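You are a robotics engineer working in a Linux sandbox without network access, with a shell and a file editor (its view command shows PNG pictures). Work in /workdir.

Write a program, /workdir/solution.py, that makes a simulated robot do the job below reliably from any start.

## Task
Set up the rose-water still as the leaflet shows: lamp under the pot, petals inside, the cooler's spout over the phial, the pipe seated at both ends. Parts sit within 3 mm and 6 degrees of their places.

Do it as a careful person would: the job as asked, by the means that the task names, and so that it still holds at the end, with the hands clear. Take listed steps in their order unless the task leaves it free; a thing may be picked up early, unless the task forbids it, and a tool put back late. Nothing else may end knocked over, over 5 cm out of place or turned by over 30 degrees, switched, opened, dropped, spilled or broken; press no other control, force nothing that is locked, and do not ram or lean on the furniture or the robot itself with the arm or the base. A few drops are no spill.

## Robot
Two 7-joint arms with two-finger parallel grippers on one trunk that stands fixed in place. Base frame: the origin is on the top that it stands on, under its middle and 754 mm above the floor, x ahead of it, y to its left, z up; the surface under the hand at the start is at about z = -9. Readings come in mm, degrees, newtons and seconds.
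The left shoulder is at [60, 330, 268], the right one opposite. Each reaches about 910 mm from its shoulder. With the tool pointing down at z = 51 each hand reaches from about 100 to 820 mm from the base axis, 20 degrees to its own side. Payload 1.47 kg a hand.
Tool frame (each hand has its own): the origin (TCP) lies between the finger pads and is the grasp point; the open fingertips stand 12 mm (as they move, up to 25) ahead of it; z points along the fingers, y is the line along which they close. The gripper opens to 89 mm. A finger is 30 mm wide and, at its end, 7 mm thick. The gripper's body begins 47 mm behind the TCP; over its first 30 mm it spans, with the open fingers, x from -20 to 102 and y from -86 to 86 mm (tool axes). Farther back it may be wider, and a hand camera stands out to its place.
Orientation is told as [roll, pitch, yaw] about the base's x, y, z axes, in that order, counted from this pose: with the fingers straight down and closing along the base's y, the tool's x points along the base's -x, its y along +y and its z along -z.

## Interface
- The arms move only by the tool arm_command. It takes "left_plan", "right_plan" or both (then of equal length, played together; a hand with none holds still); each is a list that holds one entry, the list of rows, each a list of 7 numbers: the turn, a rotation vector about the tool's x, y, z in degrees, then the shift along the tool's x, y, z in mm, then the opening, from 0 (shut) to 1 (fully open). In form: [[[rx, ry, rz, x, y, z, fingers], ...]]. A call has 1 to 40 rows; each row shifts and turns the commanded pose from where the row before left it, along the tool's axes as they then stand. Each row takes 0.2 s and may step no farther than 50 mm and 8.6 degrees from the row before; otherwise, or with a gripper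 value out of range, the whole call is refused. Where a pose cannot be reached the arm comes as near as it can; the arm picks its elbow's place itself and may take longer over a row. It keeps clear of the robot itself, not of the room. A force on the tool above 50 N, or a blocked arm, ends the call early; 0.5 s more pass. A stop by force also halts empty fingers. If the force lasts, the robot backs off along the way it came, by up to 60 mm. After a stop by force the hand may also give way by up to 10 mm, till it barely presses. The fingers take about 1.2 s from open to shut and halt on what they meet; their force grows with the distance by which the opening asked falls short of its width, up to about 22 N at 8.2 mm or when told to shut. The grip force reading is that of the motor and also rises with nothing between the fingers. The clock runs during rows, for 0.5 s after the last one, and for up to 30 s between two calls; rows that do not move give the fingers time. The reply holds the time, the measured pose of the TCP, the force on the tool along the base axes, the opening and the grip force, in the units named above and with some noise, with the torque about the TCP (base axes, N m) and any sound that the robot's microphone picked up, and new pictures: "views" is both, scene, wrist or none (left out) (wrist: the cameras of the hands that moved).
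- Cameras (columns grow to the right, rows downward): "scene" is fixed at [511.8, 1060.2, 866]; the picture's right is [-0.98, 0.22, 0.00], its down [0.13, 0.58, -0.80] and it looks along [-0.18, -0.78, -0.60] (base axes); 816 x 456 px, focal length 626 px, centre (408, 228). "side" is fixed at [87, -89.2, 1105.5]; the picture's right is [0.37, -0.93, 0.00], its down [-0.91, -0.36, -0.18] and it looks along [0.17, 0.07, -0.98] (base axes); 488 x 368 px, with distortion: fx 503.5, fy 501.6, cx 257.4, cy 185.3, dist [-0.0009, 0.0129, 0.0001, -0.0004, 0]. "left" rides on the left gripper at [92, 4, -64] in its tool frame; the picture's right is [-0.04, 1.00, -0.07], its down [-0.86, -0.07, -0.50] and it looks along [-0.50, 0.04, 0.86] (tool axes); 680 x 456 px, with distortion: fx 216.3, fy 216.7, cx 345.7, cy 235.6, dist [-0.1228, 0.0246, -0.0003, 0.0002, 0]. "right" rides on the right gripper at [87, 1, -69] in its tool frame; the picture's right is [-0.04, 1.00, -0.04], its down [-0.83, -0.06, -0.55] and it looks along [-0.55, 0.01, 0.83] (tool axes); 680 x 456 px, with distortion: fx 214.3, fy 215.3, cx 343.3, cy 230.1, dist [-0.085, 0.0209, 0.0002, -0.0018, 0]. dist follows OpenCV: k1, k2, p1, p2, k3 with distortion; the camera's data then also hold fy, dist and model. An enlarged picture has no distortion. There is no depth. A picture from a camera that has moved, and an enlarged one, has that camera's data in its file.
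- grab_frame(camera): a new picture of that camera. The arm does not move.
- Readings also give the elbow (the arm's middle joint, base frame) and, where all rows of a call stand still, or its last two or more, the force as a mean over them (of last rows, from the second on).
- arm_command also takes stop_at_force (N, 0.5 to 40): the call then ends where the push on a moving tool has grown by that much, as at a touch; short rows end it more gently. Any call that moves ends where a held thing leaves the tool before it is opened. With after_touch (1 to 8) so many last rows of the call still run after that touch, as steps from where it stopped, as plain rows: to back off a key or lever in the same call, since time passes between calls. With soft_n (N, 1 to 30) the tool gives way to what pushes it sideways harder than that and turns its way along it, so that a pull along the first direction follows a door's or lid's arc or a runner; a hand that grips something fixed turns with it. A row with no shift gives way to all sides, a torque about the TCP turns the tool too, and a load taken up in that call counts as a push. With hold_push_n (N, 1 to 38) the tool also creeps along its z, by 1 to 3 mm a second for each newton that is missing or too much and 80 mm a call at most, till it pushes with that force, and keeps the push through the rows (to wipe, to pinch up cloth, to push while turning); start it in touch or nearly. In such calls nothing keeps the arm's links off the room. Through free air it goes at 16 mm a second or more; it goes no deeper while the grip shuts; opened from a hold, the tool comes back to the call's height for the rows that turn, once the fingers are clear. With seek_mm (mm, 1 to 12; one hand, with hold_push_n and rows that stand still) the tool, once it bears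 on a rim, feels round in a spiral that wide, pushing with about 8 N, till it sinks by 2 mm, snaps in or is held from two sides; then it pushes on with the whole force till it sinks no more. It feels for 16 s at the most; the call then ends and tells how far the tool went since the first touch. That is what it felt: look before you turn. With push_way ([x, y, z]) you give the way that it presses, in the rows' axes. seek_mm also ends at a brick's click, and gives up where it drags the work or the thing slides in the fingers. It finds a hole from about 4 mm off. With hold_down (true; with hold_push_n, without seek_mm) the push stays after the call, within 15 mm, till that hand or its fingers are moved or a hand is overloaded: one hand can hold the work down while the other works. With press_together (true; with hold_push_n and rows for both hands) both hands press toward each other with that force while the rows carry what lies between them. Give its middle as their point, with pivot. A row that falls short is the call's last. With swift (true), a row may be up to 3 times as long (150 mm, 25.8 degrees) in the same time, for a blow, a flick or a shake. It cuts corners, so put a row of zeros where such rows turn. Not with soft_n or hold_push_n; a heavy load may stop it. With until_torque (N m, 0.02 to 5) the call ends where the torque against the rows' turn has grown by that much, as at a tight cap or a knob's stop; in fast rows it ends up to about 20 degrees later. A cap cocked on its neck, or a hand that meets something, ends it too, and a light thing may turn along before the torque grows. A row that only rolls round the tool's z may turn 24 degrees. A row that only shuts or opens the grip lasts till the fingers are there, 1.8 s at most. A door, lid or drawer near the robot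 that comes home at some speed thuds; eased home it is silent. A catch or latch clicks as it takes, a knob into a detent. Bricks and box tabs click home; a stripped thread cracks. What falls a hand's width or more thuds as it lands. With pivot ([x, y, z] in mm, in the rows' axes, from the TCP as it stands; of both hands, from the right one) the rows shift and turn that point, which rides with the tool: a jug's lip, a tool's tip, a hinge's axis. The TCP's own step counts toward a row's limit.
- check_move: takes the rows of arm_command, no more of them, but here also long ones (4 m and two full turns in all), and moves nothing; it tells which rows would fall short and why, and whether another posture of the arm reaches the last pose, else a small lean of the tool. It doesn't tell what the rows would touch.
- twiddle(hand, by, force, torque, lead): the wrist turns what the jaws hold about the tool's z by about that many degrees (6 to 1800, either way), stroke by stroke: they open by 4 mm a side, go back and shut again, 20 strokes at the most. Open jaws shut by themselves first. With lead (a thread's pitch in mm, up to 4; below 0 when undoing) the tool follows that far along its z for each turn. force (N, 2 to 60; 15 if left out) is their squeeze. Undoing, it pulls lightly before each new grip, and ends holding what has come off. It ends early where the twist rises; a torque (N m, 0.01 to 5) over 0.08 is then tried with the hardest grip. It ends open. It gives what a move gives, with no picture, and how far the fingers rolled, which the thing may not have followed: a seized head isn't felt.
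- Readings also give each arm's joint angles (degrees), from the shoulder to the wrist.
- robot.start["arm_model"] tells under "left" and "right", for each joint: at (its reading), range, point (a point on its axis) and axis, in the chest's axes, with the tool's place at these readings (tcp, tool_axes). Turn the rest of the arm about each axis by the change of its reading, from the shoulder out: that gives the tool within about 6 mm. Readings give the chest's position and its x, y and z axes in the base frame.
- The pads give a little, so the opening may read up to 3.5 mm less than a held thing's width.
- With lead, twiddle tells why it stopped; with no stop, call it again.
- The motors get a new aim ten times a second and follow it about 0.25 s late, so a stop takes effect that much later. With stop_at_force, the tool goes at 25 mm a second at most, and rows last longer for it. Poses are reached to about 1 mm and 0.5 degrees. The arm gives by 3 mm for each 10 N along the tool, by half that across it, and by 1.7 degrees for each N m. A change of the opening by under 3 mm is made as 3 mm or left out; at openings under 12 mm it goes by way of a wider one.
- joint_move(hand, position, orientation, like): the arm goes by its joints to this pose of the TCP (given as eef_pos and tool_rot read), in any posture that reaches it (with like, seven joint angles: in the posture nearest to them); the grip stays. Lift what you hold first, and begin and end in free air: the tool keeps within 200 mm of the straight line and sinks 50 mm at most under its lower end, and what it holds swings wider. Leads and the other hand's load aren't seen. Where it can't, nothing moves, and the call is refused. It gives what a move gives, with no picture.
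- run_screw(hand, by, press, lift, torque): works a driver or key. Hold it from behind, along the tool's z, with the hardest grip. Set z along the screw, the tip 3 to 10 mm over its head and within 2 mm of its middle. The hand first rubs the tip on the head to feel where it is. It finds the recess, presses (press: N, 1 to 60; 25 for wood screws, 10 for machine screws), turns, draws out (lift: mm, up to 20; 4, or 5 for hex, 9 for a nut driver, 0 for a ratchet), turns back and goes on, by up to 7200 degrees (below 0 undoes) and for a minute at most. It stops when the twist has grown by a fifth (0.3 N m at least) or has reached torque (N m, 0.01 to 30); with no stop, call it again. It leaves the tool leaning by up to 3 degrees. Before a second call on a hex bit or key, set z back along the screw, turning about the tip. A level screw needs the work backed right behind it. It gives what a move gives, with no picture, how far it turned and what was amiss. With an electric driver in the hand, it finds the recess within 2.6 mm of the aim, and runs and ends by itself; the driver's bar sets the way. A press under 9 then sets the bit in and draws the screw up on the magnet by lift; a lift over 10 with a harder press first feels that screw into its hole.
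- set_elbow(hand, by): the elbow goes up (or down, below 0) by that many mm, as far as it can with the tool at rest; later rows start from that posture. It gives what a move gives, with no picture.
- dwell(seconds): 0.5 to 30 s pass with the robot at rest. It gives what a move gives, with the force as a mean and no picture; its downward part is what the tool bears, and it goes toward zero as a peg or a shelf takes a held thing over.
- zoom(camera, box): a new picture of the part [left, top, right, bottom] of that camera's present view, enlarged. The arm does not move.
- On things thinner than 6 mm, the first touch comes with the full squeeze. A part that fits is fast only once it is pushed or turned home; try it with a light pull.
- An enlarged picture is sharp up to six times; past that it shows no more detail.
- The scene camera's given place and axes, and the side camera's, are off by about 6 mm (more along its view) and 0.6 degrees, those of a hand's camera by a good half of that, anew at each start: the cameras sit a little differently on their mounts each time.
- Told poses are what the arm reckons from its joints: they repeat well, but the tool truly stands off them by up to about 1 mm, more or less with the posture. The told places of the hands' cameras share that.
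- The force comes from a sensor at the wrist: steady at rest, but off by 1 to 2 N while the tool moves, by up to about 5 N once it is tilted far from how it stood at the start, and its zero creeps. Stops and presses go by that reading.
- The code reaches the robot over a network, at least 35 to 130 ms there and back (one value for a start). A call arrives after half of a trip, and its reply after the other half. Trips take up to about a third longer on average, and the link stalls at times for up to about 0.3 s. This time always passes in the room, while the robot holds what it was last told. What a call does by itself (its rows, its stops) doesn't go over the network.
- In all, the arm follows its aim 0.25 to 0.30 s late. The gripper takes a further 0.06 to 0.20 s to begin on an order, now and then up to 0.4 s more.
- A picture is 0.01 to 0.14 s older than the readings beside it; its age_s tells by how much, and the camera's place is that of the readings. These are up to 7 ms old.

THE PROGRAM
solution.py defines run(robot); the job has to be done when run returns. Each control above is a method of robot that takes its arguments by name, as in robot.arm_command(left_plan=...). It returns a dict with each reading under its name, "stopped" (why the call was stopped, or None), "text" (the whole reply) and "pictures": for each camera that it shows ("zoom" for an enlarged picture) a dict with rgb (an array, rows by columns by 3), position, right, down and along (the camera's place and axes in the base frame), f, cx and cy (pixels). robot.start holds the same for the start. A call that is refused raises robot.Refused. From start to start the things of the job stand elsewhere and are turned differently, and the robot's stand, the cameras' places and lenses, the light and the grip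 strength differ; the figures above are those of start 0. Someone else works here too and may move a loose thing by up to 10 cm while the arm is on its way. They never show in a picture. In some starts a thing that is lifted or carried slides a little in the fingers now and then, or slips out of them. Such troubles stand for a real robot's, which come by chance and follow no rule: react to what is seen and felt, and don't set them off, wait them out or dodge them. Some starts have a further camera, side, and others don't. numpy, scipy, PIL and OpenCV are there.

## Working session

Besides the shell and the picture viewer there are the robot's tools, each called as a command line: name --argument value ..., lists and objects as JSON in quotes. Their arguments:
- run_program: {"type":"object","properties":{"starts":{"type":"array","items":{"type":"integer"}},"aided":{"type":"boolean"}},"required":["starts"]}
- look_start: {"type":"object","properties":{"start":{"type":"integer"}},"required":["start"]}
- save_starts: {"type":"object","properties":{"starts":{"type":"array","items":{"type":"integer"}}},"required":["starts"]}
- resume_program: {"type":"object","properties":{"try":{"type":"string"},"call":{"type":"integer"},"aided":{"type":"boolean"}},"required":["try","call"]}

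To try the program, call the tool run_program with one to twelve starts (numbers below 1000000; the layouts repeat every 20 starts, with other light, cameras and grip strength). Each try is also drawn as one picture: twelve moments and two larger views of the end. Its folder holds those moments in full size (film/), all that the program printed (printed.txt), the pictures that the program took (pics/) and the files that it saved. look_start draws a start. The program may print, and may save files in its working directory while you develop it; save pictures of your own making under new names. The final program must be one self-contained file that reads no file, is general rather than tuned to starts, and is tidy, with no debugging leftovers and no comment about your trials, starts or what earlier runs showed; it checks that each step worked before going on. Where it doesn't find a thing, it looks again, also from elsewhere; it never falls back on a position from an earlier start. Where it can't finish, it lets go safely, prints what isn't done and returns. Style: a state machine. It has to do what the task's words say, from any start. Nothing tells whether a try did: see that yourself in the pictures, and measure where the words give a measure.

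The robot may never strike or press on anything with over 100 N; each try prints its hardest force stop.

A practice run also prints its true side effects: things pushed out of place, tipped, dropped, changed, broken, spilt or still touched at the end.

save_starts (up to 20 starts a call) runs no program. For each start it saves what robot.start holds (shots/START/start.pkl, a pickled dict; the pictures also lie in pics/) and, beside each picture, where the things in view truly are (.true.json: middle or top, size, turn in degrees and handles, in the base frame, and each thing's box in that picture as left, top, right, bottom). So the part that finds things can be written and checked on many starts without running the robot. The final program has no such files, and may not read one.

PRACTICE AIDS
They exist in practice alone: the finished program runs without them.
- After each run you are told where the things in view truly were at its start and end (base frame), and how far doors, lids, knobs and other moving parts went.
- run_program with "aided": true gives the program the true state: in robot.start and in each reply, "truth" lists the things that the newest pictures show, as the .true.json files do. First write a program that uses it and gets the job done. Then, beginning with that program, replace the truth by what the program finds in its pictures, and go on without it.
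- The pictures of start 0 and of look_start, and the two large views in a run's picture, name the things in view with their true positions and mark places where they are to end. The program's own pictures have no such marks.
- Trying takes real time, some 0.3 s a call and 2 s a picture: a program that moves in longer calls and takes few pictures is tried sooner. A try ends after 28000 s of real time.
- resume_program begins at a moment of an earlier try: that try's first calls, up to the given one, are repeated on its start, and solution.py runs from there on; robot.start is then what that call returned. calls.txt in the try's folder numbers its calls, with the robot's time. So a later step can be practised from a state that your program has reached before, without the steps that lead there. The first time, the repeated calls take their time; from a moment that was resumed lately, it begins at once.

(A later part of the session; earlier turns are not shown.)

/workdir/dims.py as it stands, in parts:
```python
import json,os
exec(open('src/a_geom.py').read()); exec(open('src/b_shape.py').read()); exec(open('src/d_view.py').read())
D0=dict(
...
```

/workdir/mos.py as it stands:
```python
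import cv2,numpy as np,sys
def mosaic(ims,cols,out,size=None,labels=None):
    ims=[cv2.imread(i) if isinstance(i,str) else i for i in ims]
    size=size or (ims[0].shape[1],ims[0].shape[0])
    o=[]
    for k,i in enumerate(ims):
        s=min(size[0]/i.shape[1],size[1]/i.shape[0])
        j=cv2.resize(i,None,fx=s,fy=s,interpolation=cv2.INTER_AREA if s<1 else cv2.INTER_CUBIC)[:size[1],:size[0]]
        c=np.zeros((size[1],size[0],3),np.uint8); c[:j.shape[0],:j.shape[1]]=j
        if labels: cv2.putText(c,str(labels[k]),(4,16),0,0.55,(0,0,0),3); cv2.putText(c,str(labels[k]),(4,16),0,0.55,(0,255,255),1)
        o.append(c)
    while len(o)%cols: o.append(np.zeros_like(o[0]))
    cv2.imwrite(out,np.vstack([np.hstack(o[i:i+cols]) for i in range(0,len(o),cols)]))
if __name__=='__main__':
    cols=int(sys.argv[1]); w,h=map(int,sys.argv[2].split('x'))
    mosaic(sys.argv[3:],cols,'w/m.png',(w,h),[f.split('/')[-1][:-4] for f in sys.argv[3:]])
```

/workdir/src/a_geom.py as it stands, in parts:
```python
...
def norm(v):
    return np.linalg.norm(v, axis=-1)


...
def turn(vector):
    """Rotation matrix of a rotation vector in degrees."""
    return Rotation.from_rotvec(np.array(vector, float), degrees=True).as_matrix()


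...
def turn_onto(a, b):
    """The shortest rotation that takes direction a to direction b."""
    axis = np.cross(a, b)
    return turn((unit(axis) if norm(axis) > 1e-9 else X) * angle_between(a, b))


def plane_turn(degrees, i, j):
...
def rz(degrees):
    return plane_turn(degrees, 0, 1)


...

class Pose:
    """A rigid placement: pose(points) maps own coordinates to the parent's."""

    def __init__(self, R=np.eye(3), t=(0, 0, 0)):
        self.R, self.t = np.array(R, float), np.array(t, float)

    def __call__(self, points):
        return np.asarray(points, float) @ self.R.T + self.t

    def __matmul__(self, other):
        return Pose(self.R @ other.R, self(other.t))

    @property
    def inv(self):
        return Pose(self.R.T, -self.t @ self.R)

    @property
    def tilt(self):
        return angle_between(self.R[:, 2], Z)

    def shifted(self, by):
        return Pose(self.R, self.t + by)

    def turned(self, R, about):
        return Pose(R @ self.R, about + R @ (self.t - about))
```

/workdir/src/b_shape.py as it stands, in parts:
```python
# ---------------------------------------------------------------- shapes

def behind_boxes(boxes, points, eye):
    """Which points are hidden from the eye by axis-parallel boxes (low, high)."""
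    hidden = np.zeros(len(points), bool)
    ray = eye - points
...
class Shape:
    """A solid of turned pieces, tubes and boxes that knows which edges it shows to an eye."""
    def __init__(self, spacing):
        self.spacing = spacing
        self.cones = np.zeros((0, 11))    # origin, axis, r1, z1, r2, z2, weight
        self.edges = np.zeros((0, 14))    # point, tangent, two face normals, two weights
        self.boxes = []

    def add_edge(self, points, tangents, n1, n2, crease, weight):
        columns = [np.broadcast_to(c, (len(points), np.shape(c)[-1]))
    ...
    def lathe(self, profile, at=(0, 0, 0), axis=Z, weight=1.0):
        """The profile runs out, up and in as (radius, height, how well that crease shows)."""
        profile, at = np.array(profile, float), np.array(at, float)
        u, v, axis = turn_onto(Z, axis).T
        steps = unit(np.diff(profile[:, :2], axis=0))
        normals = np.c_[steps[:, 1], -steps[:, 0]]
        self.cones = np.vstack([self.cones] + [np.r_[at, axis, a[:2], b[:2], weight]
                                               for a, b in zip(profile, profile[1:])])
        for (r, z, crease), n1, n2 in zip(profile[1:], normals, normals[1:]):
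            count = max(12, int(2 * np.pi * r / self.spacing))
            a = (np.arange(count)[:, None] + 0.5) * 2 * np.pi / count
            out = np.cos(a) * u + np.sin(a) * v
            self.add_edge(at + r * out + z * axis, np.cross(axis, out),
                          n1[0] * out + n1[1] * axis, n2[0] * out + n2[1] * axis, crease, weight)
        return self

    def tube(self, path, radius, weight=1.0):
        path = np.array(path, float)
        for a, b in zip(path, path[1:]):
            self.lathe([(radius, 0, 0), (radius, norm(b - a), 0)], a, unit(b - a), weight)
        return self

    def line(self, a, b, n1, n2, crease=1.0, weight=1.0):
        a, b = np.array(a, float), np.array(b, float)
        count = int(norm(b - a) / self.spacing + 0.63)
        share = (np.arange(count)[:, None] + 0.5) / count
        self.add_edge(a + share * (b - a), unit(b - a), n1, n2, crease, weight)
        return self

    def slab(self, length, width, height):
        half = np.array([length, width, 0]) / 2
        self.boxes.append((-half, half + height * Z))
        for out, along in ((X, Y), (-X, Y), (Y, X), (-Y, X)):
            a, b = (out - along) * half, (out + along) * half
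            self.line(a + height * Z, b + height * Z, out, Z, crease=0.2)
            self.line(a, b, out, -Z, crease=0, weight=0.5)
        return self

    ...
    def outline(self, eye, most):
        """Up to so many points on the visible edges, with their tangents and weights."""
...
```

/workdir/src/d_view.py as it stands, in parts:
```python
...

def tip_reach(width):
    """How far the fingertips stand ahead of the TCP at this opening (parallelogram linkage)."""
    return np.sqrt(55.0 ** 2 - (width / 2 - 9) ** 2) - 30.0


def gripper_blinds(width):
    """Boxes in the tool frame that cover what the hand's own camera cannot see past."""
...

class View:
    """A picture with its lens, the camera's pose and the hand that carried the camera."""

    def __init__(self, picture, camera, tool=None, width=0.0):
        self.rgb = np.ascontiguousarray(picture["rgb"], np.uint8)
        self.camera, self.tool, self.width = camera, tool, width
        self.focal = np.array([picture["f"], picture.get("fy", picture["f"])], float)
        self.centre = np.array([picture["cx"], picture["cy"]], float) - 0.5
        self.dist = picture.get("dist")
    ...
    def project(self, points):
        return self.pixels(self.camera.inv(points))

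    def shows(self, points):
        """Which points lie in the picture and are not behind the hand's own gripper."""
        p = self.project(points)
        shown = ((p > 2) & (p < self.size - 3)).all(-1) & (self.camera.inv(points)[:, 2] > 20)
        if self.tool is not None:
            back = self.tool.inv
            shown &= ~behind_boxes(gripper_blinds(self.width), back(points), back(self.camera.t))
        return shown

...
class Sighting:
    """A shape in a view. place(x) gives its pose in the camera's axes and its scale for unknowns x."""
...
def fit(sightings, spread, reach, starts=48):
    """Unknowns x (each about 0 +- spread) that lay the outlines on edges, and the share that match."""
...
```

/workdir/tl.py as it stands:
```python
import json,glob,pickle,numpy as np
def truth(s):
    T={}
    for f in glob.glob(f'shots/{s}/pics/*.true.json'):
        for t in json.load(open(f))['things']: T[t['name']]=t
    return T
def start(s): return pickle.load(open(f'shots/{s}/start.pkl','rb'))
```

View /workdir/w/m.png

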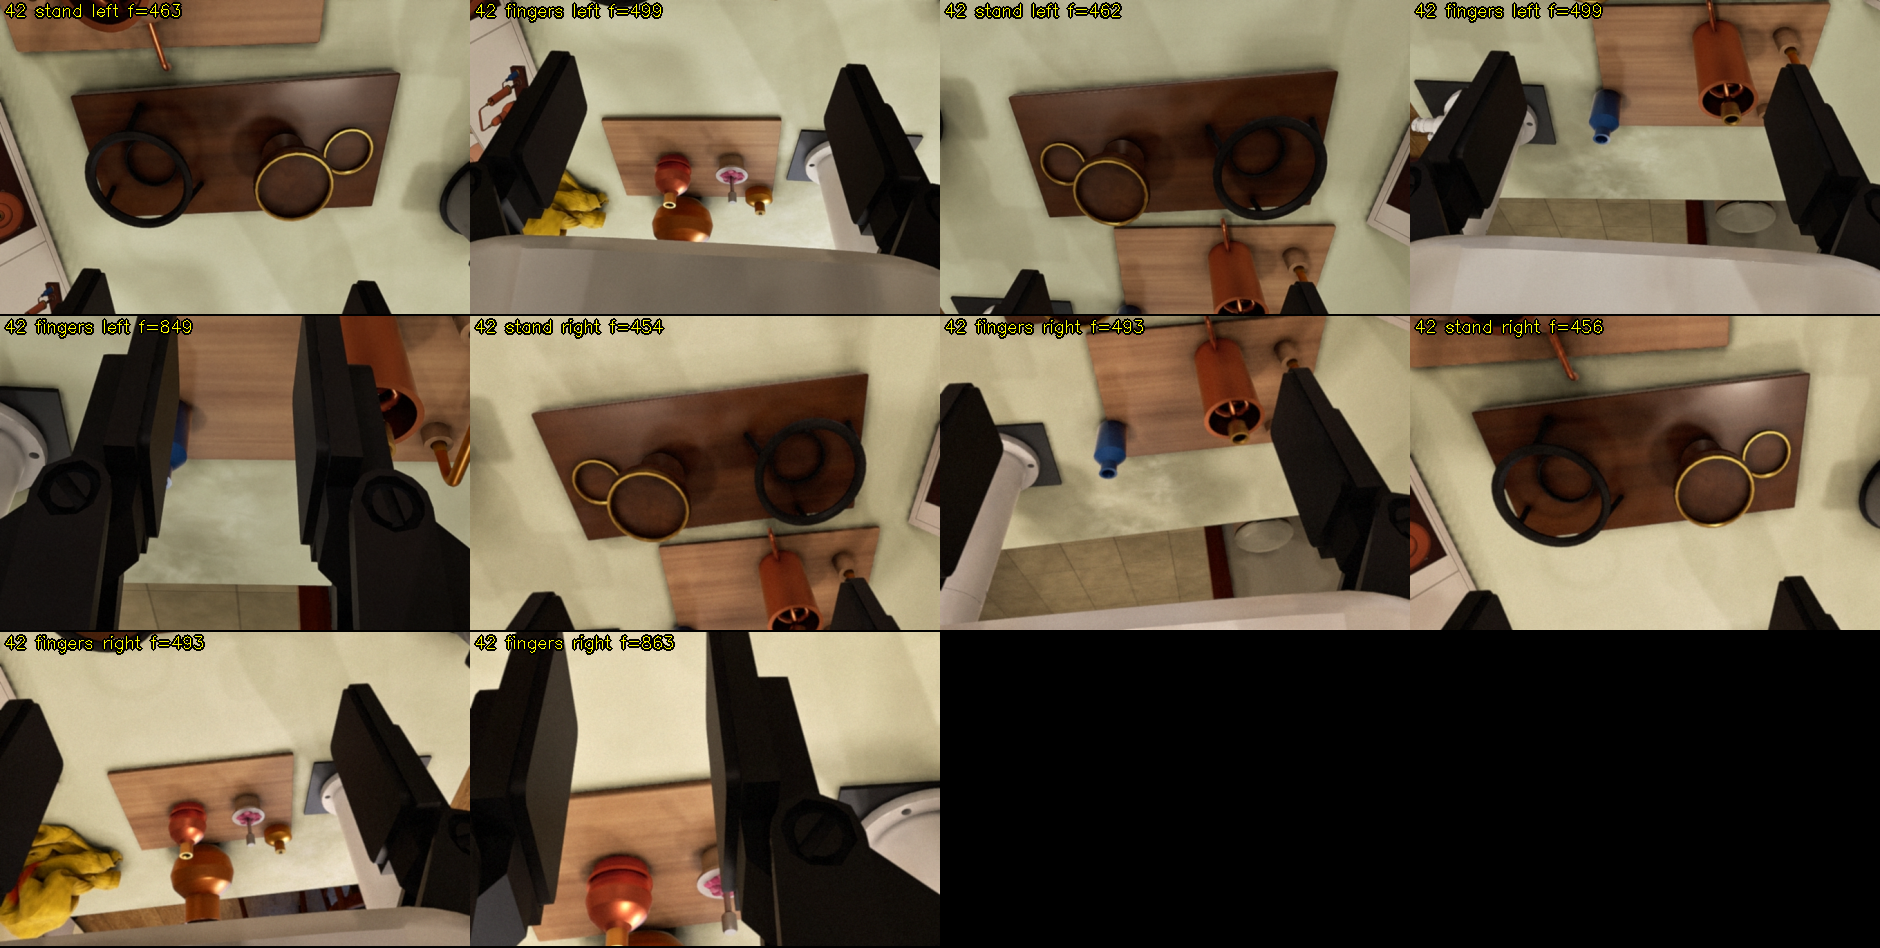

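```bash
cd /workdir && python3 - <<'E'
s=open('src/b_shape.py').read()
s=s.replace('''        self.boxes = []

    def add_edge''','''        self.skin = np.zeros((0, 3))
        self.boxes = []

    def scaled(self, scale):
        copy = Shape(self.spacing)
        copy.cones = self.cones * np.repeat([scale, 1, scale, 1], [3, 3, 4, 1])
        copy.edges = self.edges * np.repeat([scale, 1], [3, 11])
        copy.skin = self.skin * scale
        copy.boxes = [(low * scale, high * scale) for low, high in self.boxes]
        return copy

    def add_edge''')
s=s.replace('''        u, v, axis = turn_onto(Z, axis).T
''','''        upright = turn_onto(Z, axis)
''')
s=s.replace('''            count = max(12, int(2 * np.pi * r / self.spacing))
            a = (np.arange(count)[:, None] + 0.5) * 2 * np.pi / count
            out = np.cos(a) * u + np.sin(a) * v
''','''            out = spokes(max(12, 2 * np.pi * r / self.spacing)) @ upright.T
''')
s=s.replace('''n2[0] * out + n2[1] * axis, crease, weight)
        return self
''','''n2[0] * out + n2[1] * axis, crease, weight)
        for a, b in zip(profile[:, :2], profile[1:, :2]):
            for r, z in np.linspace(a, b, int(norm(b - a) / SKIN_SPACING) + 2):
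                ring = r * spokes(max(6, 2 * np.pi * r / SKIN_SPACING)) + z * Z
                self.skin = np.vstack([self.skin, at + ring @ upright.T])
        self.skin = np.unique(self.skin.round(2), axis=0)
        return self
''')
s=s.replace('''        for out, along in''','''        self.skin = np.vstack([self.skin, grid(-half, half, SKIN_SPACING) + height * Z])
        for out, along in''')
s=s.replace('''# ---------------------------------------------------------------- shapes
''','''# ---------------------------------------------------------------- shapes

SKIN_SPACING = 6.0

''')
open('src/b_shape.py','w').write(s)
s=open('src/a_geom.py').read()
s=s.replace('''class Pose:''','''def rx(degrees):
    return plane_turn(degrees, 1, 2)


def spokes(count):
    """Level unit vectors, evenly spread round the circle."""
    return rz((np.arange(int(count)) + 0.5) * 360 / int(count)) @ X


def grid(low, high, step):
    """Points at z = 0 that cover a rectangle."""
    xs, ys = (np.linspace(low[k], high[k], int((high[k] - low[k]) / step) + 1) for k in (0, 1))
    return (xs[:, None, None] * X + ys[:, None] * Y).reshape(-1, 3)


class Pose:''')
open('src/a_geom.py','w').write(s)
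E
cat > src/c_parts.py <<'E'


# ---------------------------------------------------------------- the still's parts at nominal size

TRIPOD, PEDESTAL, PHIAL_RING = -85 * X, 50 * X, 112 * X
PIPE_HIGH_TIP, PIPE_LOW_TIP = np.array([-67.5, 0, 13.0]), np.array([67.5, 0, 0.0])


def socket_profile(foot, top):
    return [(9.05, foot, 0.6), (9.05, top, 0.7), (7, top, 0.4), (5.55, top - 1.65, 1), (5.55, foot + 1, 0),
            (0, foot + 1, 0)]


def stand_shape():
    shape = Shape(2.5).slab(299.4, 135.4, 16)
    shape.lathe([(45, 65.2, 0), (47.9, 65.2, 0.3), (47.9, 71, 0.3), (42.9, 71, 0.1), (40, 68, 0.3),
                 (40, 65.2, 0.3), (45, 65.2, 0)], TRIPOD)
    for out in rz([-30, 90, 210]) @ X:
        shape.tube([TRIPOD + 56.7 * out + 16 * Z, TRIPOD + 45.8 * out + 65.2 * Z], 2.8, weight=0.6)
    shape.lathe([(28, 16, 0), (27, 16, 0.5), (27, 22.8, 0.3), (25.3, 22.8, 0.3), (25.3, 16, 0.5), (0, 16, 0)],
                TRIPOD, weight=0.7)
    shape.lathe([(22, 16, 0), (22, 22, 0.5), (10.8, 28.9, 0.3), (10.8, 81, 0), (32.8, 81, 0), (32.8, 87, 0.3),
                 (31, 87, 0)], PEDESTAL, weight=0.4)
    shape.lathe([(32, 87, 0), (31, 87, 0.4), (31, 94.6, 1), (30, 94.6, 0), (28.6, 93, 1), (28.6, 87, 0.4),
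                 (0, 87, 0)], PEDESTAL)
    return shape.lathe([(24, 16, 0), (23.2, 16, 0.2), (23.2, 24, 1), (22.2, 24, 0), (21, 22.4, 1), (21, 16, 0.3),
                        (0, 16, 0)], PHIAL_RING)


def lamp_shape():
    return Shape(1.2).lathe([(0, 0, 0), (23.9, 0, 1), (24, 13.45, 0.6), (19, 17.5, 0), (9, 19.5, 0.3),
                             (9, 34.6, 0.8), (3, 34.6, 0.6), (3, 38.6, 0.3), (0, 38.6, 0)])


def phial_shape():
    return Shape(1.2).lathe([(0, 0, 0), (19.8, 0, 0.5), (20, 1.5, 0), (20, 41.4, 0.5), (9.85, 52.3, 0.3),
                             (9.85, 62.1, 0), (11.05, 64.6, 0.6), (7.85, 64.6, 0.8), (7.85, 47, 0), (0, 47, 0)])


def pot_shape():
    return Shape(2.0).lathe([(0, 0, 0), (27, 0, 0.5), (50.15, 16.65, 0), (56.1, 36.9, 0), (50.3, 54.3, 0),
                             (29.25, 71.3, 0.4), (29.25, 101.4, 0), (29.85, 103.6, 0.6), (27.4, 103.6, 1),
                             (26.5, 73, 0), (0, 73, 0)])


def basket_shape():
    return Shape(1.2).lathe([(0, 0, 0), (18.5, 0, 0.5), (20.05, 1.5, 0), (20.05, 21.7, 0.3), (25.1, 21.7, 0.5),
                             (25.1, 24.7, 0.5), (3, 24.7, 0), (3, 49.8, 0), (6.5, 52.9, 0), (6.5, 63.9, 0),
                             (5, 66, 0.4), (0, 66, 0)])


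def dome_shape():
    return Shape(1.3).lathe([(0, 0, 0), (24, 0, 0.5), (25.6, 1.6, 0), (25.6, 11.8, 0.3), (29.7, 11.8, 0.5),
                             (29.7, 14.9, 0.6), (26.3, 14.9, 0.2), (29.35, 28.4, 0), (25.1, 39.8, 0),
                             (12.2, 50.7, 0.3)] + socket_profile(54.1, 68.2))


def cooler_shape():
    shape = Shape(1.6).lathe([(0, 0, 0), (28, 0, 0.5), (28, 90.9, 0), (29, 94.4, 0.5), (24.8, 94.4, 1),
                              (24.8, 63, 0), (0, 63, 0)])
    shape.lathe([(0, 103.4, 0)] + socket_profile(103.4, 117.6))
    return shape.tube([(28, 0, 18.1), (56.4, 0, 16.8), (61, 0, 13.6), (62.2, 0, 9.9), (62.2, 0, 1)], 2.8, weight=1.5)


def pipe_shape():
    shape = Shape(1.5).tube([(-67.5, 0, 35.8), (-67.5, 0, 51.4), (-66.2, 0, 58.4), (-61.1, 0, 63.2),
                             (-55.2, 0, 64.8), (55.3, 0, 53.2), (61.2, 0, 50.6), (66.3, 0, 44.1),
                             (67.5, 0, 37.3), (67.5, 0, 21.4)], 4.3)
    for tip, top in ((PIPE_HIGH_TIP, 22.8), (PIPE_LOW_TIP, 21.4)):
        shape.lathe([(0, 0, 0), (4.8, 0, 0.5), (4.8, 15, 0)], tip, weight=0.3)
        shape.lathe([(4.8, 15, 0), (4.8, top, 1), (0, top, 0)], tip)
    return shape
E
cat > lib.py <<'E'
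import glob,os,pickle,json,sys,time
for _f in sorted(glob.glob('/workdir/src/*.py')): exec(compile(open(_f).read(),_f,'exec'))
from mos import mosaic
np.set_printoptions(precision=2,suppress=True,linewidth=200)
NAMES=dict(stand='still stand',lamp='spirit lamp',phial='blue phial',pot='copper still pot',basket='petal basket',dome='onion dome',cooler='coil cooler',pipe='swan-neck pipe')
SH={n:globals()[n+'_shape']() for n in NAMES}
def campose(z): return Pose(np.stack([z['right'],z['down'],z['along']],1),z['position'])
def true_scale(T): return max(T['still stand']['size'])/300
def true_pose(T,n):
    t=T[NAMES[n]]; s=true_scale(T); R=rz(t['yaw']); k=SH[n].skin*s; mid=(k.min(0)+k.max(0))/2
    p=np.array(t['centre'],float)-R@mid
    return Pose(R,p)
def draw(view,shape,pose,im=None,up=1,shown=None,col=None):
    if im is None: im=cv2.resize((255*(view.rgb[...,::-1]/255.)**.75).astype(np.uint8),None,fx=up,fy=up,interpolation=cv2.INTER_CUBIC)
    P,T,w=shape.outline(pose.inv(view.camera.t),500)
    W=pose(P); k=(shown or view.shows)(W)
    for p,ww in zip(view.project(W[k]),w[k]):
        cv2.circle(im,tuple(int(v) for v in ((p+.5)*up-.5)*16),20 if up>1 else 10,col or ((0,255,0) if ww>=.7 else (255,255,0)),-1,cv2.LINE_AA,4)
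    return im
E
cat > w/col.py <<'E'
import sys; sys.path.insert(0,'.')
from lib import *
from tl import truth,start
print({n:len(SH[n].skin) for n in SH}); print(truth(0)['blue phial'],truth(0)['pot board'],truth(0)['swan-neck pipe'])
P={n:[] for n in list(NAMES)+['board','table']}
def add(z,T):
    if 'still stand' not in T: return
    v=View(z,campose(z)); s=true_scale(T); im=cv2.GaussianBlur(v.rgb,(0,0),1)
    for n in P:
        if n=='board':
            if 'pipe board' not in T: continue
            W=np.array(T['pipe board']['centre'])+grid((-30,-30),(30,30),6)
        elif n=='table': W=np.array([[200,200,0],[200,-200,0],[450,0,0.]])
        else:
            if NAMES[n] not in T or T[NAMES[n]].get('tilt',0)>3: continue
            k=SH[n].skin*s; k=k[np.random.choice(len(k),60)]
            if n=='pipe': k=np.linspace((-50,0,64),(50,0,54),20)*s
            elif n=='stand': k=k*.9
            elif n=='basket': k=k*(.5,.5,0)+(0,0,24)
            else: m=SH[n].skin.mean(0)*s; k=m+(k-m)*.55
            W=true_pose(T,n)(k)
        ok=v.shows(W)&(v.project(W)[:,1]<300)
        p=v.project(W[ok]).round().astype(int); P[n].append(im[p[:,1],p[:,0]])
for s in (40,41,42,44,47,48,49,53):
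    D,T,st=pickle.load(open(f'runs/008_start{s}/survey.pkl','rb'))
    for d in D:
        if d[0] in('survey','stand'): add(d[2],T)
for s in range(40):
    st=start(s)
    for h in('left','right'): add(st['pictures'][h],truth(s))
ims=[]
for n in P:
    c=np.concatenate(P[n]).astype(float); L=np.log(c+12); a=L[:,0]-L[:,1]; b=L[:,1]-L[:,2]
    print(n,len(c),'a',np.quantile(a,[.05,.25,.5,.75,.95]),'b',np.quantile(b,[.05,.25,.5,.75,.95]),'max',np.quantile(c.max(1),[.05,.25,.5,.75,.95]))
    im=np.full((400,400,3),255,np.uint8)
    for g in np.arange(-1,2.1,.5):
        cv2.line(im,(int(150+g*120),0),(int(150+g*120),400),(0,0,0) if g==0 else (220,220,220)); cv2.line(im,(0,int(270-g*120)),(400,int(270-g*120)),(0,0,0) if g==0 else (220,220,220))
    for x,y,k in zip(a,b,c): cv2.circle(im,(int(150+x*120),int(270-y*120)),1,tuple(map(int,k[::-1])),-1)
    ims.append(im)
mosaic(ims,5,'w/m.png',None,list(P))
E
export OMP_NUM_THREADS=1; python3 w/col.py
```

```text
{'stand': 2750, 'lamp': 247, 'phial': 322, 'pot': 1393, 'basket': 304, 'dome': 525, 'cooler': 949, 'pipe': 336}
{'name': 'blue phial', 'centre': [186.0, -383.0, 25.0], 'size': [38.0, 38.0, 61.0], 'yaw': 62.0, 'tilt': 13, 'foot_top_z': [-11.0, 61.0]} {'name': 'pot board', 'centre': [357.0, 254.0, -5.0], 'size': [203.0, 283.0, 8.0], 'yaw': -93.0, 'tilt': 0, 'foot_top_z': [-9.0, -2.0], 'box': [402, -8, 604, 199]} {'name': 'swan-neck pipe', 'centre': [421.0, -333.0, 32.0], 'size': [137.0, 9.0, 67.0], 'yaw': -91.0, 'tilt': 0, 'foot_top_z': [-2.0, 66.0], 'box': [14, 173, 133, 189]}
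stand 5854 a [0.13 0.32 0.43 0.54 0.69] b [0.1  0.21 0.33 0.49 0.79] max [ 24.    47.    67.    89.   134.35]
lamp 1720 a [0.09 0.24 0.36 0.48 0.75] b [0.39 0.68 0.88 1.1  1.45] max [ 61.  91. 125. 167. 222.]
phial 2204 a [-0.69 -0.51 -0.38 -0.19  0.1 ] b [-0.64 -0.49 -0.41 -0.31 -0.02] max [ 24.    52.    69.    89.   115.85]
pot 2432 a [0.43 0.67 0.82 0.99 1.26] b [0.   0.25 0.46 0.8  1.13] max [ 13.   68.   89.5 115.  178. ]
basket 2542 a [0.18 0.55 0.7  0.83 1.  ] b [-0.36 -0.2  -0.09  0.02  0.17] max [ 73. 106. 133. 158. 188.]
dome 4155 a [0.34 0.59 0.73 0.84 1.03] b [0.26 0.5  0.66 0.89 1.23] max [ 69.  91. 112. 140. 201.]
cooler 5316 a [0.26 0.55 0.7  0.86 1.07] b [0.06 0.36 0.55 0.83 1.35] max [ 12.  59. 102. 132. 173.]
pipe 1843 a [0.29 0.42 0.53 0.66 0.78] b [0.26 0.43 0.55 0.73 1.02] max [ 80. 107. 125. 144. 174.]
board 10800 a [0.21 0.29 0.36 0.61 1.  ] b [0.21 0.35 0.46 0.62 1.15] max [ 31. 112. 138. 159. 185.]
table 207 a [-0.02  0.03  0.07  0.19  0.52] b [0.03 0.09 0.15 0.22 0.51] max [ 55.6 147.  175.  200.  234.8]
```

View /workdir/w/m.png

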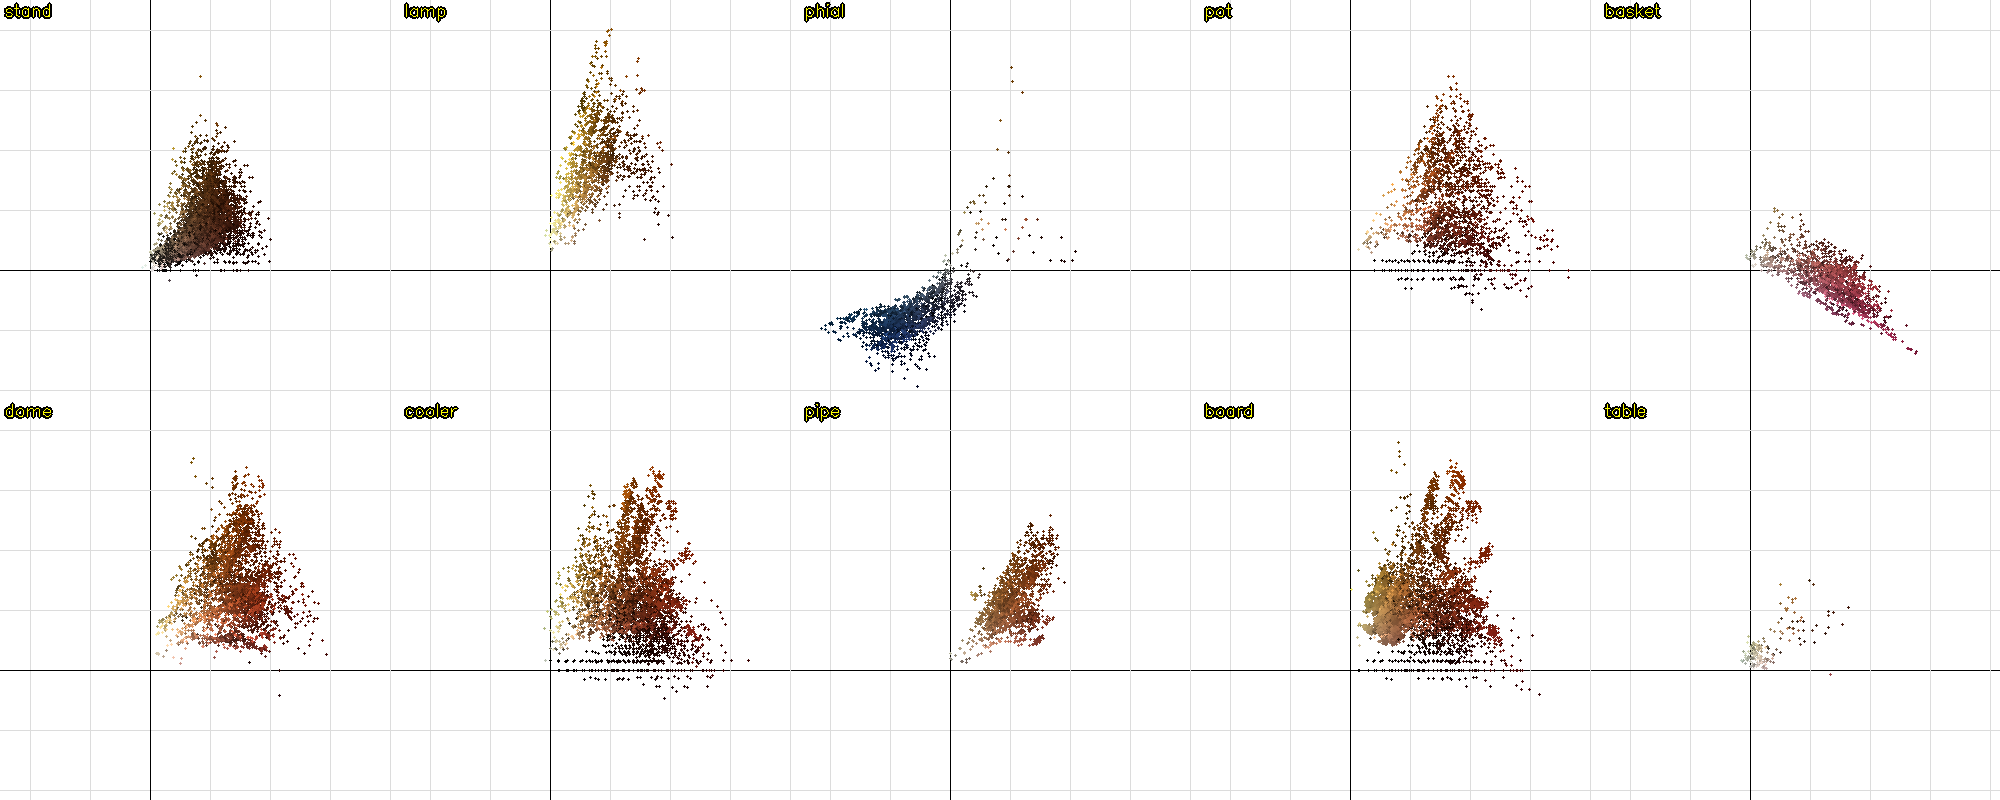

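```bash
cd /workdir && python3 - <<'E'
s=open('src/d_view.py').read()
a=s.index('def tip_reach'); b=s.index('class View')
s=s[:a]+'''def camera_pose(picture):
    return Pose(np.stack([picture["right"], picture["down"], picture["along"]], 1), picture["position"])


'''+s[b:]
s=s.replace('''behind_boxes(gripper_blinds(self.width), back(points), back(self.camera.t))''','''behind_boxes(gripper_boxes(self.width) + [[-0.7], [0.7]], back(points), back(self.camera.t))''')
open('src/d_view.py','w').write(s)
E
cat > src/c_robot.py <<'E'


# ---------------------------------------------------------------- the robot's build

FULL_OPENING = 89.0
PAD_HALF_WIDTH, PAD_THICKNESS = 15.0, 7.0
UPPER_ARM, FOREARM, WRIST = np.array([[52.5, 0, 293], [-77.5, 0, 342.5], [-76, 0, 97]])
FLANGE_TO_TCP = 150.0
HAND_BOXES = np.array([((-40, -52, -250), (40, 52, -70)), ((-56, -19, -122), (-30, 19, -79)),
                       ((70, -32, -100), (117, 32, -52)), ((30, -25, -150), (105, 25, -85))], float)


def tip_reach(width):
    """How far the fingertips stand ahead of the TCP at this opening (parallelogram linkage)."""
    return np.sqrt(55.0 ** 2 - (width / 2 - 9) ** 2) - 30.0


def gripper_boxes(width):
    """Boxes (low, high) in the tool frame round the pads, their links and the palm."""
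    y, tip = width / 2, tip_reach(width)
    finger = np.array([((-15, y, tip - 39), (15, y + 7.2, tip)),
                       ((-11, y + 7, tip - 42), (11, y + 14, tip - 9)),
                       ((-15, y + 2, tip - 54), (15, y + 20, tip - 37)),
                       ((-15, 13, -60), (15, y + 19, tip - 46)),
                       ((-9, y + 15, tip - 90), (9, y + 33, tip - 45)),
                       ((-9, y + 30, tip - 90), (9, min(y + 54, 86), tip - 54))])
    mirrored = finger * (1, 0, 1) - finger[:, ::-1] * Y
    return np.concatenate([finger, mirrored, [((-26, -53, -200), (26, 53, -46))]])


def pads_shape(width):
    """The edges of the two pads that the hand's camera sees against the room."""
    shape, tip = Shape(0.8), tip_reach(width)
    for side in (1, -1):
        inner, outer = side * width / 2, side * (width / 2 + PAD_THICKNESS)
        for a, b in (((-15, inner, tip - 5), (-15, inner, tip - 30)), ((-11, inner, tip), (11, inner, tip)),
                     ((13.8, inner, tip - 1.2), (13.8, outer, tip - 1.2)),
                     ((15, outer, tip - 4), (15, outer, tip - 12))):
            shape.line(a, b, X, X)
    return shape
E
cat > w/fing.py <<'E'
import sys; sys.path.insert(0,'.')
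from lib import *
ims=[]
for s in (40,41,42,44,47,48,49,53):
    D,T,st=pickle.load(open(f'runs/008_start{s}/survey.pkl','rb'))
    for h in('left','right'):
        tool0=Pose(Rotation.from_euler('xyz',st[h+'_tool_rot'],degrees=True).as_matrix()@FINGERS_DOWN,st[h+'_eef_pos'])
        M=tool0.inv@camera_pose(st['pictures'][h])
        V=[(d[0],View(d[2],camera_pose(d[2]),camera_pose(d[2])@M.inv,d[5])) for d in D if d[1]==h]
        mo=lambda x: Pose(turn(x[3:6])@M.R,M.t+x[:3])
        sp=true_pose(T,'stand'); sc=true_scale(T)
        S1=[Sighting(v,SH['stand'],lambda x,v=v:((v.tool@mo(x)).inv@Pose(rz(x[9])@sp.R,sp.t+x[6:9]),sc+x[10]),v.shows) for t,v in V if t in('stand','survey')]
        S2=[Sighting(v,pads_shape(v.width),lambda x:(mo(x).inv,1),View(dict(rgb=v.rgb,f=v.focal[0],cx=v.centre[0]+.5,cy=v.centre[1]+.5),v.camera).shows) for t,v in V if t=='fingers']
        x1,q1=fit(S1,[3,3,4,.4,.4,.4,.4,.4,.3,.4,.003],12)
        x2,q2=fit(S2,[3,3,4,.4,.4,.4],8)
        x4,q4=fit(S2[:-1],[3,3,4,.4,.4,.4],8)
        x3,q3=fit(S1+S2,[3,3,4,.4,.4,.4,3,3,5,1,.02],12)
        print(s,h,'\n stand',x1,round(q1,2),'\n fing ',x2,round(q2,2),'\n open ',x4,round(q4,2),'\n both ',x3,round(q3,2))
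        if s in(40,47):
          for k in (0,-1):
            v=S2[k].view; v.camera=v.tool@mo(x2)
            ims.append(draw(v,pads_shape(v.width),v.tool,shown=lambda p:np.ones(len(p),bool)))
mosaic(ims[:6],3,'w/m.png')
E
export OMP_NUM_THREADS=1; python3 w/fing.py
```

```text
40 left 
 stand [-0.12  0.7   9.99  0.02 -0.11 -0.03  0.2   0.65  0.06 -0.11 -0.  ] 0.85 
 fing  [-1.15  0.65  4.31 -0.02 -0.12 -0.02] 0.9 
 open  [-1.17  0.66  4.21 -0.02 -0.08 -0.01] 0.9 
 both  [-1.23  0.59  4.17 -0.02 -0.02 -0.05  0.23  0.75  7.39 -0.14 -0.01] 0.88
40 right 
 stand [-0.8  -2.3  11.53  0.01 -0.45  0.19  0.39  0.75  0.06 -0.18  0.  ] 0.83 
 fing  [-1.91 -2.05  4.89  0.07 -0.15  0.27] 0.9 
 open  [-1.91 -2.23  4.82  0.03 -0.12  0.21] 0.89 
 both  [-1.63 -2.1   5.28  0.05 -0.4   0.26  0.46  0.81  7.49 -0.24 -0.  ] 0.87
41 left 
 stand [ 1.58 -0.04  9.07 -0.02  0.02 -0.1  -0.62  0.32  0.05 -0.31 -0.  ] 0.87 
 fing  [ 0.63 -0.55  2.19 -0.22  0.12 -0.04] 0.92 
 open  [ 0.72 -0.4   2.39 -0.19  0.01  0.01] 0.91 
 both  [ 0.65 -0.43  2.19 -0.13  0.12 -0.04 -0.67  0.33  7.93 -0.43 -0.01] 0.89
41 right 
 stand [-1.69 -3.81  5.13 -0.07  0.37 -0.16 -0.29  0.14  0.03 -0.37  0.  ] 0.52 
 fing  [-2.4  -3.93  5.41  0.18  0.17 -0.13] 0.92 
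 open  [-2.36 -3.62  5.42  0.26  0.15 -0.01] 0.91 
 both  [-2.32 -4.04  5.57  0.16  0.08 -0.17 -0.99 -1.03  6.92 -0.57 -0.01] 0.86
42 left 
 stand [ 5.17  2.67  2.46  0.24  0.02  0.01 -0.17 -0.2   0.01 -0.26 -0.  ] 0.82 
 fing  [ 4.92  2.29 -3.56  0.11  0.06 -0.03] 0.93 
 open  [ 4.9   2.15 -3.63  0.08  0.09 -0.07] 0.9 
 both  [ 5.    2.55 -3.46  0.2  -0.    0.04 -0.22 -0.18  6.8  -0.31 -0.  ] 0.86
42 right 
 stand [-2.87  0.96  7.89  0.25 -0.06 -0.28  0.13 -0.13  0.05 -0.18  0.  ] 0.78 
 fing  [-3.88  0.54  3.17  0.18 -0.03 -0.17] 0.91 
 open  [-3.92  0.36  3.    0.13  0.06 -0.23] 0.9 
 both  [-3.85  0.41  3.17  0.15 -0.04 -0.22  0.14 -0.19  7.01 -0.3  -0.01] 0.83
44 left 
 stand [ 0.32 -3.27  9.21  0.53 -0.02  0.1  -0.23  0.86  0.05  0.48 -0.  ] 0.82 
 fing  [ 0.05 -4.26  2.83  0.35  0.02 -0.05] 0.91 
 open  [ 0.06 -4.23  2.87  0.36 -0.   -0.04] 0.9 
 both  [ 0.14 -4.11  2.96  0.42 -0.06 -0.02 -0.26  0.94  7.53  0.59 -0.  ] 0.86
44 right 
 stand [ 0.09  0.04  7.3   0.05 -0.22  0.06 -0.48  0.07  0.04  0.51  0.  ] 0.83 
 fing  [-0.73  0.06  1.94 -0.04 -0.07  0.05] 0.91 
 open  [-0.68  0.08  2.06 -0.03 -0.14  0.05] 0.91 
 both  [-0.6   0.31  2.07  0.09 -0.16  0.09 -0.53  0.05  6.12  0.51 -0.  ] 0.86
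47 left 
 stand [ 4.33 -0.87  8.81  0.21 -0.11 -0.07  0.24 -0.33  0.05 -0.29  0.  ] 0.84 
 fing  [ 3.84 -0.52  2.58  0.22 -0.13 -0.11] 0.92 
 open  [ 3.83 -0.5   2.49  0.22 -0.09 -0.1 ] 0.91 
 both  [ 3.74 -0.3   2.37  0.3   0.   -0.05  0.27 -0.31  6.33 -0.29  0.  ] 0.87
47 right 
 stand [-1.1   1.2  10.68 -0.02 -0.08 -0.27 -0.08 -0.38  0.06 -0.1   0.  ] 0.51 
 fing  [-5.89  0.62 -2.17 -0.12 -0.17 -0.03] 0.44 
 open  [-5.97  0.79 -1.91 -0.25 -0.1   0.11] 0.46 
 both  [-6.15  1.15  9.67  0.17 -0.01  0.1  -0.26 -0.75  6.89 -0.3  -0.  ] 0.89
48 left 
 stand [ 0.57  0.67  8.39 -0.07 -0.17 -0.02 -0.   -0.01  0.05 -0.28 -0.  ] 0.83 
 fing  [-0.49  0.93  2.29 -0.1  -0.06 -0.03] 0.9 
 open  [-0.54  0.91  2.15 -0.1   0.02 -0.04] 0.91 
 both  [-0.54  1.16  2.2  -0.01  0.01  0.04  0.02  0.04  6.5  -0.33 -0.  ] 0.85
48 right 
 stand [-2.96 -0.58  7.87  0.25 -0.24 -0.12 -0.28  0.3   0.04 -0.21  0.  ] 0.83 
 fing  [-4.29 -0.18  1.61  0.23  0.04 -0.04] 0.9 
 open  [-4.26 -0.19  1.71  0.22 -0.01 -0.05] 0.89 
 both  [-4.02  0.03  1.99  0.34 -0.19 -0.01 -0.27  0.3   7.81 -0.33 -0.01] 0.86
49 left 
 stand [ 4.17 -3.42  3.75  0.11 -0.29  0.07 -0.4   0.49  0.02 -0.35 -0.  ] 0.81 
 fing  [ 2.67 -3.65 -2.37  0.2   0.15  0.03] 0.91 
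 open  [ 2.76 -3.7  -2.16  0.18  0.04  0.01] 0.9 
 both  [ 3.11 -3.99 -1.79  0.05 -0.22 -0.05 -0.39  0.59  7.18 -0.31 -0.01] 0.85
49 right 
 stand [-3.5  -0.29  4.26  0.1   0.02 -0.28 -0.68 -0.19  0.02 -0.33 -0.  ] 0.87 
 fing  [-3.98  0.47 -0.73  0.36 -0.18 -0.19] 0.92 
 open  [-3.99  0.45 -0.79  0.36 -0.17 -0.19] 0.92 
 both  [-4.29  0.01 -1.1   0.18  0.08 -0.31 -0.75 -0.22  6.56 -0.32 -0.01] 0.89
53 left 
 stand [-2.67 -1.31 10.93 -0.11  0.1  -0.49 -0.53  0.11  0.06 -0.16  0.  ] 0.84 
 fing  [-3.9  -0.86  5.52  0.05  0.19 -0.39] 0.92 
 open  [-3.86 -0.7   5.61  0.09  0.12 -0.33] 0.91 
 both  [-4.01 -1.19  5.29 -0.09  0.33 -0.48 -0.54  0.12  5.72 -0.21 -0.  ] 0.88
53 right 
 stand [ 2.27  0.33 10.26 -0.5   0.07 -0.06 -0.36 -0.1   0.06 -0.25  0.  ] 0.85 
 fing  [ 1.9   0.51  4.41 -0.34 -0.04  0.08] 0.91 
 open  [ 1.87  0.57  4.31 -0.33  0.    0.1 ] 0.91 
 both  [ 1.78 -0.06  4.18 -0.55  0.1  -0.08 -0.42 -0.17  6.65 -0.23 -0.  ] 0.88
```

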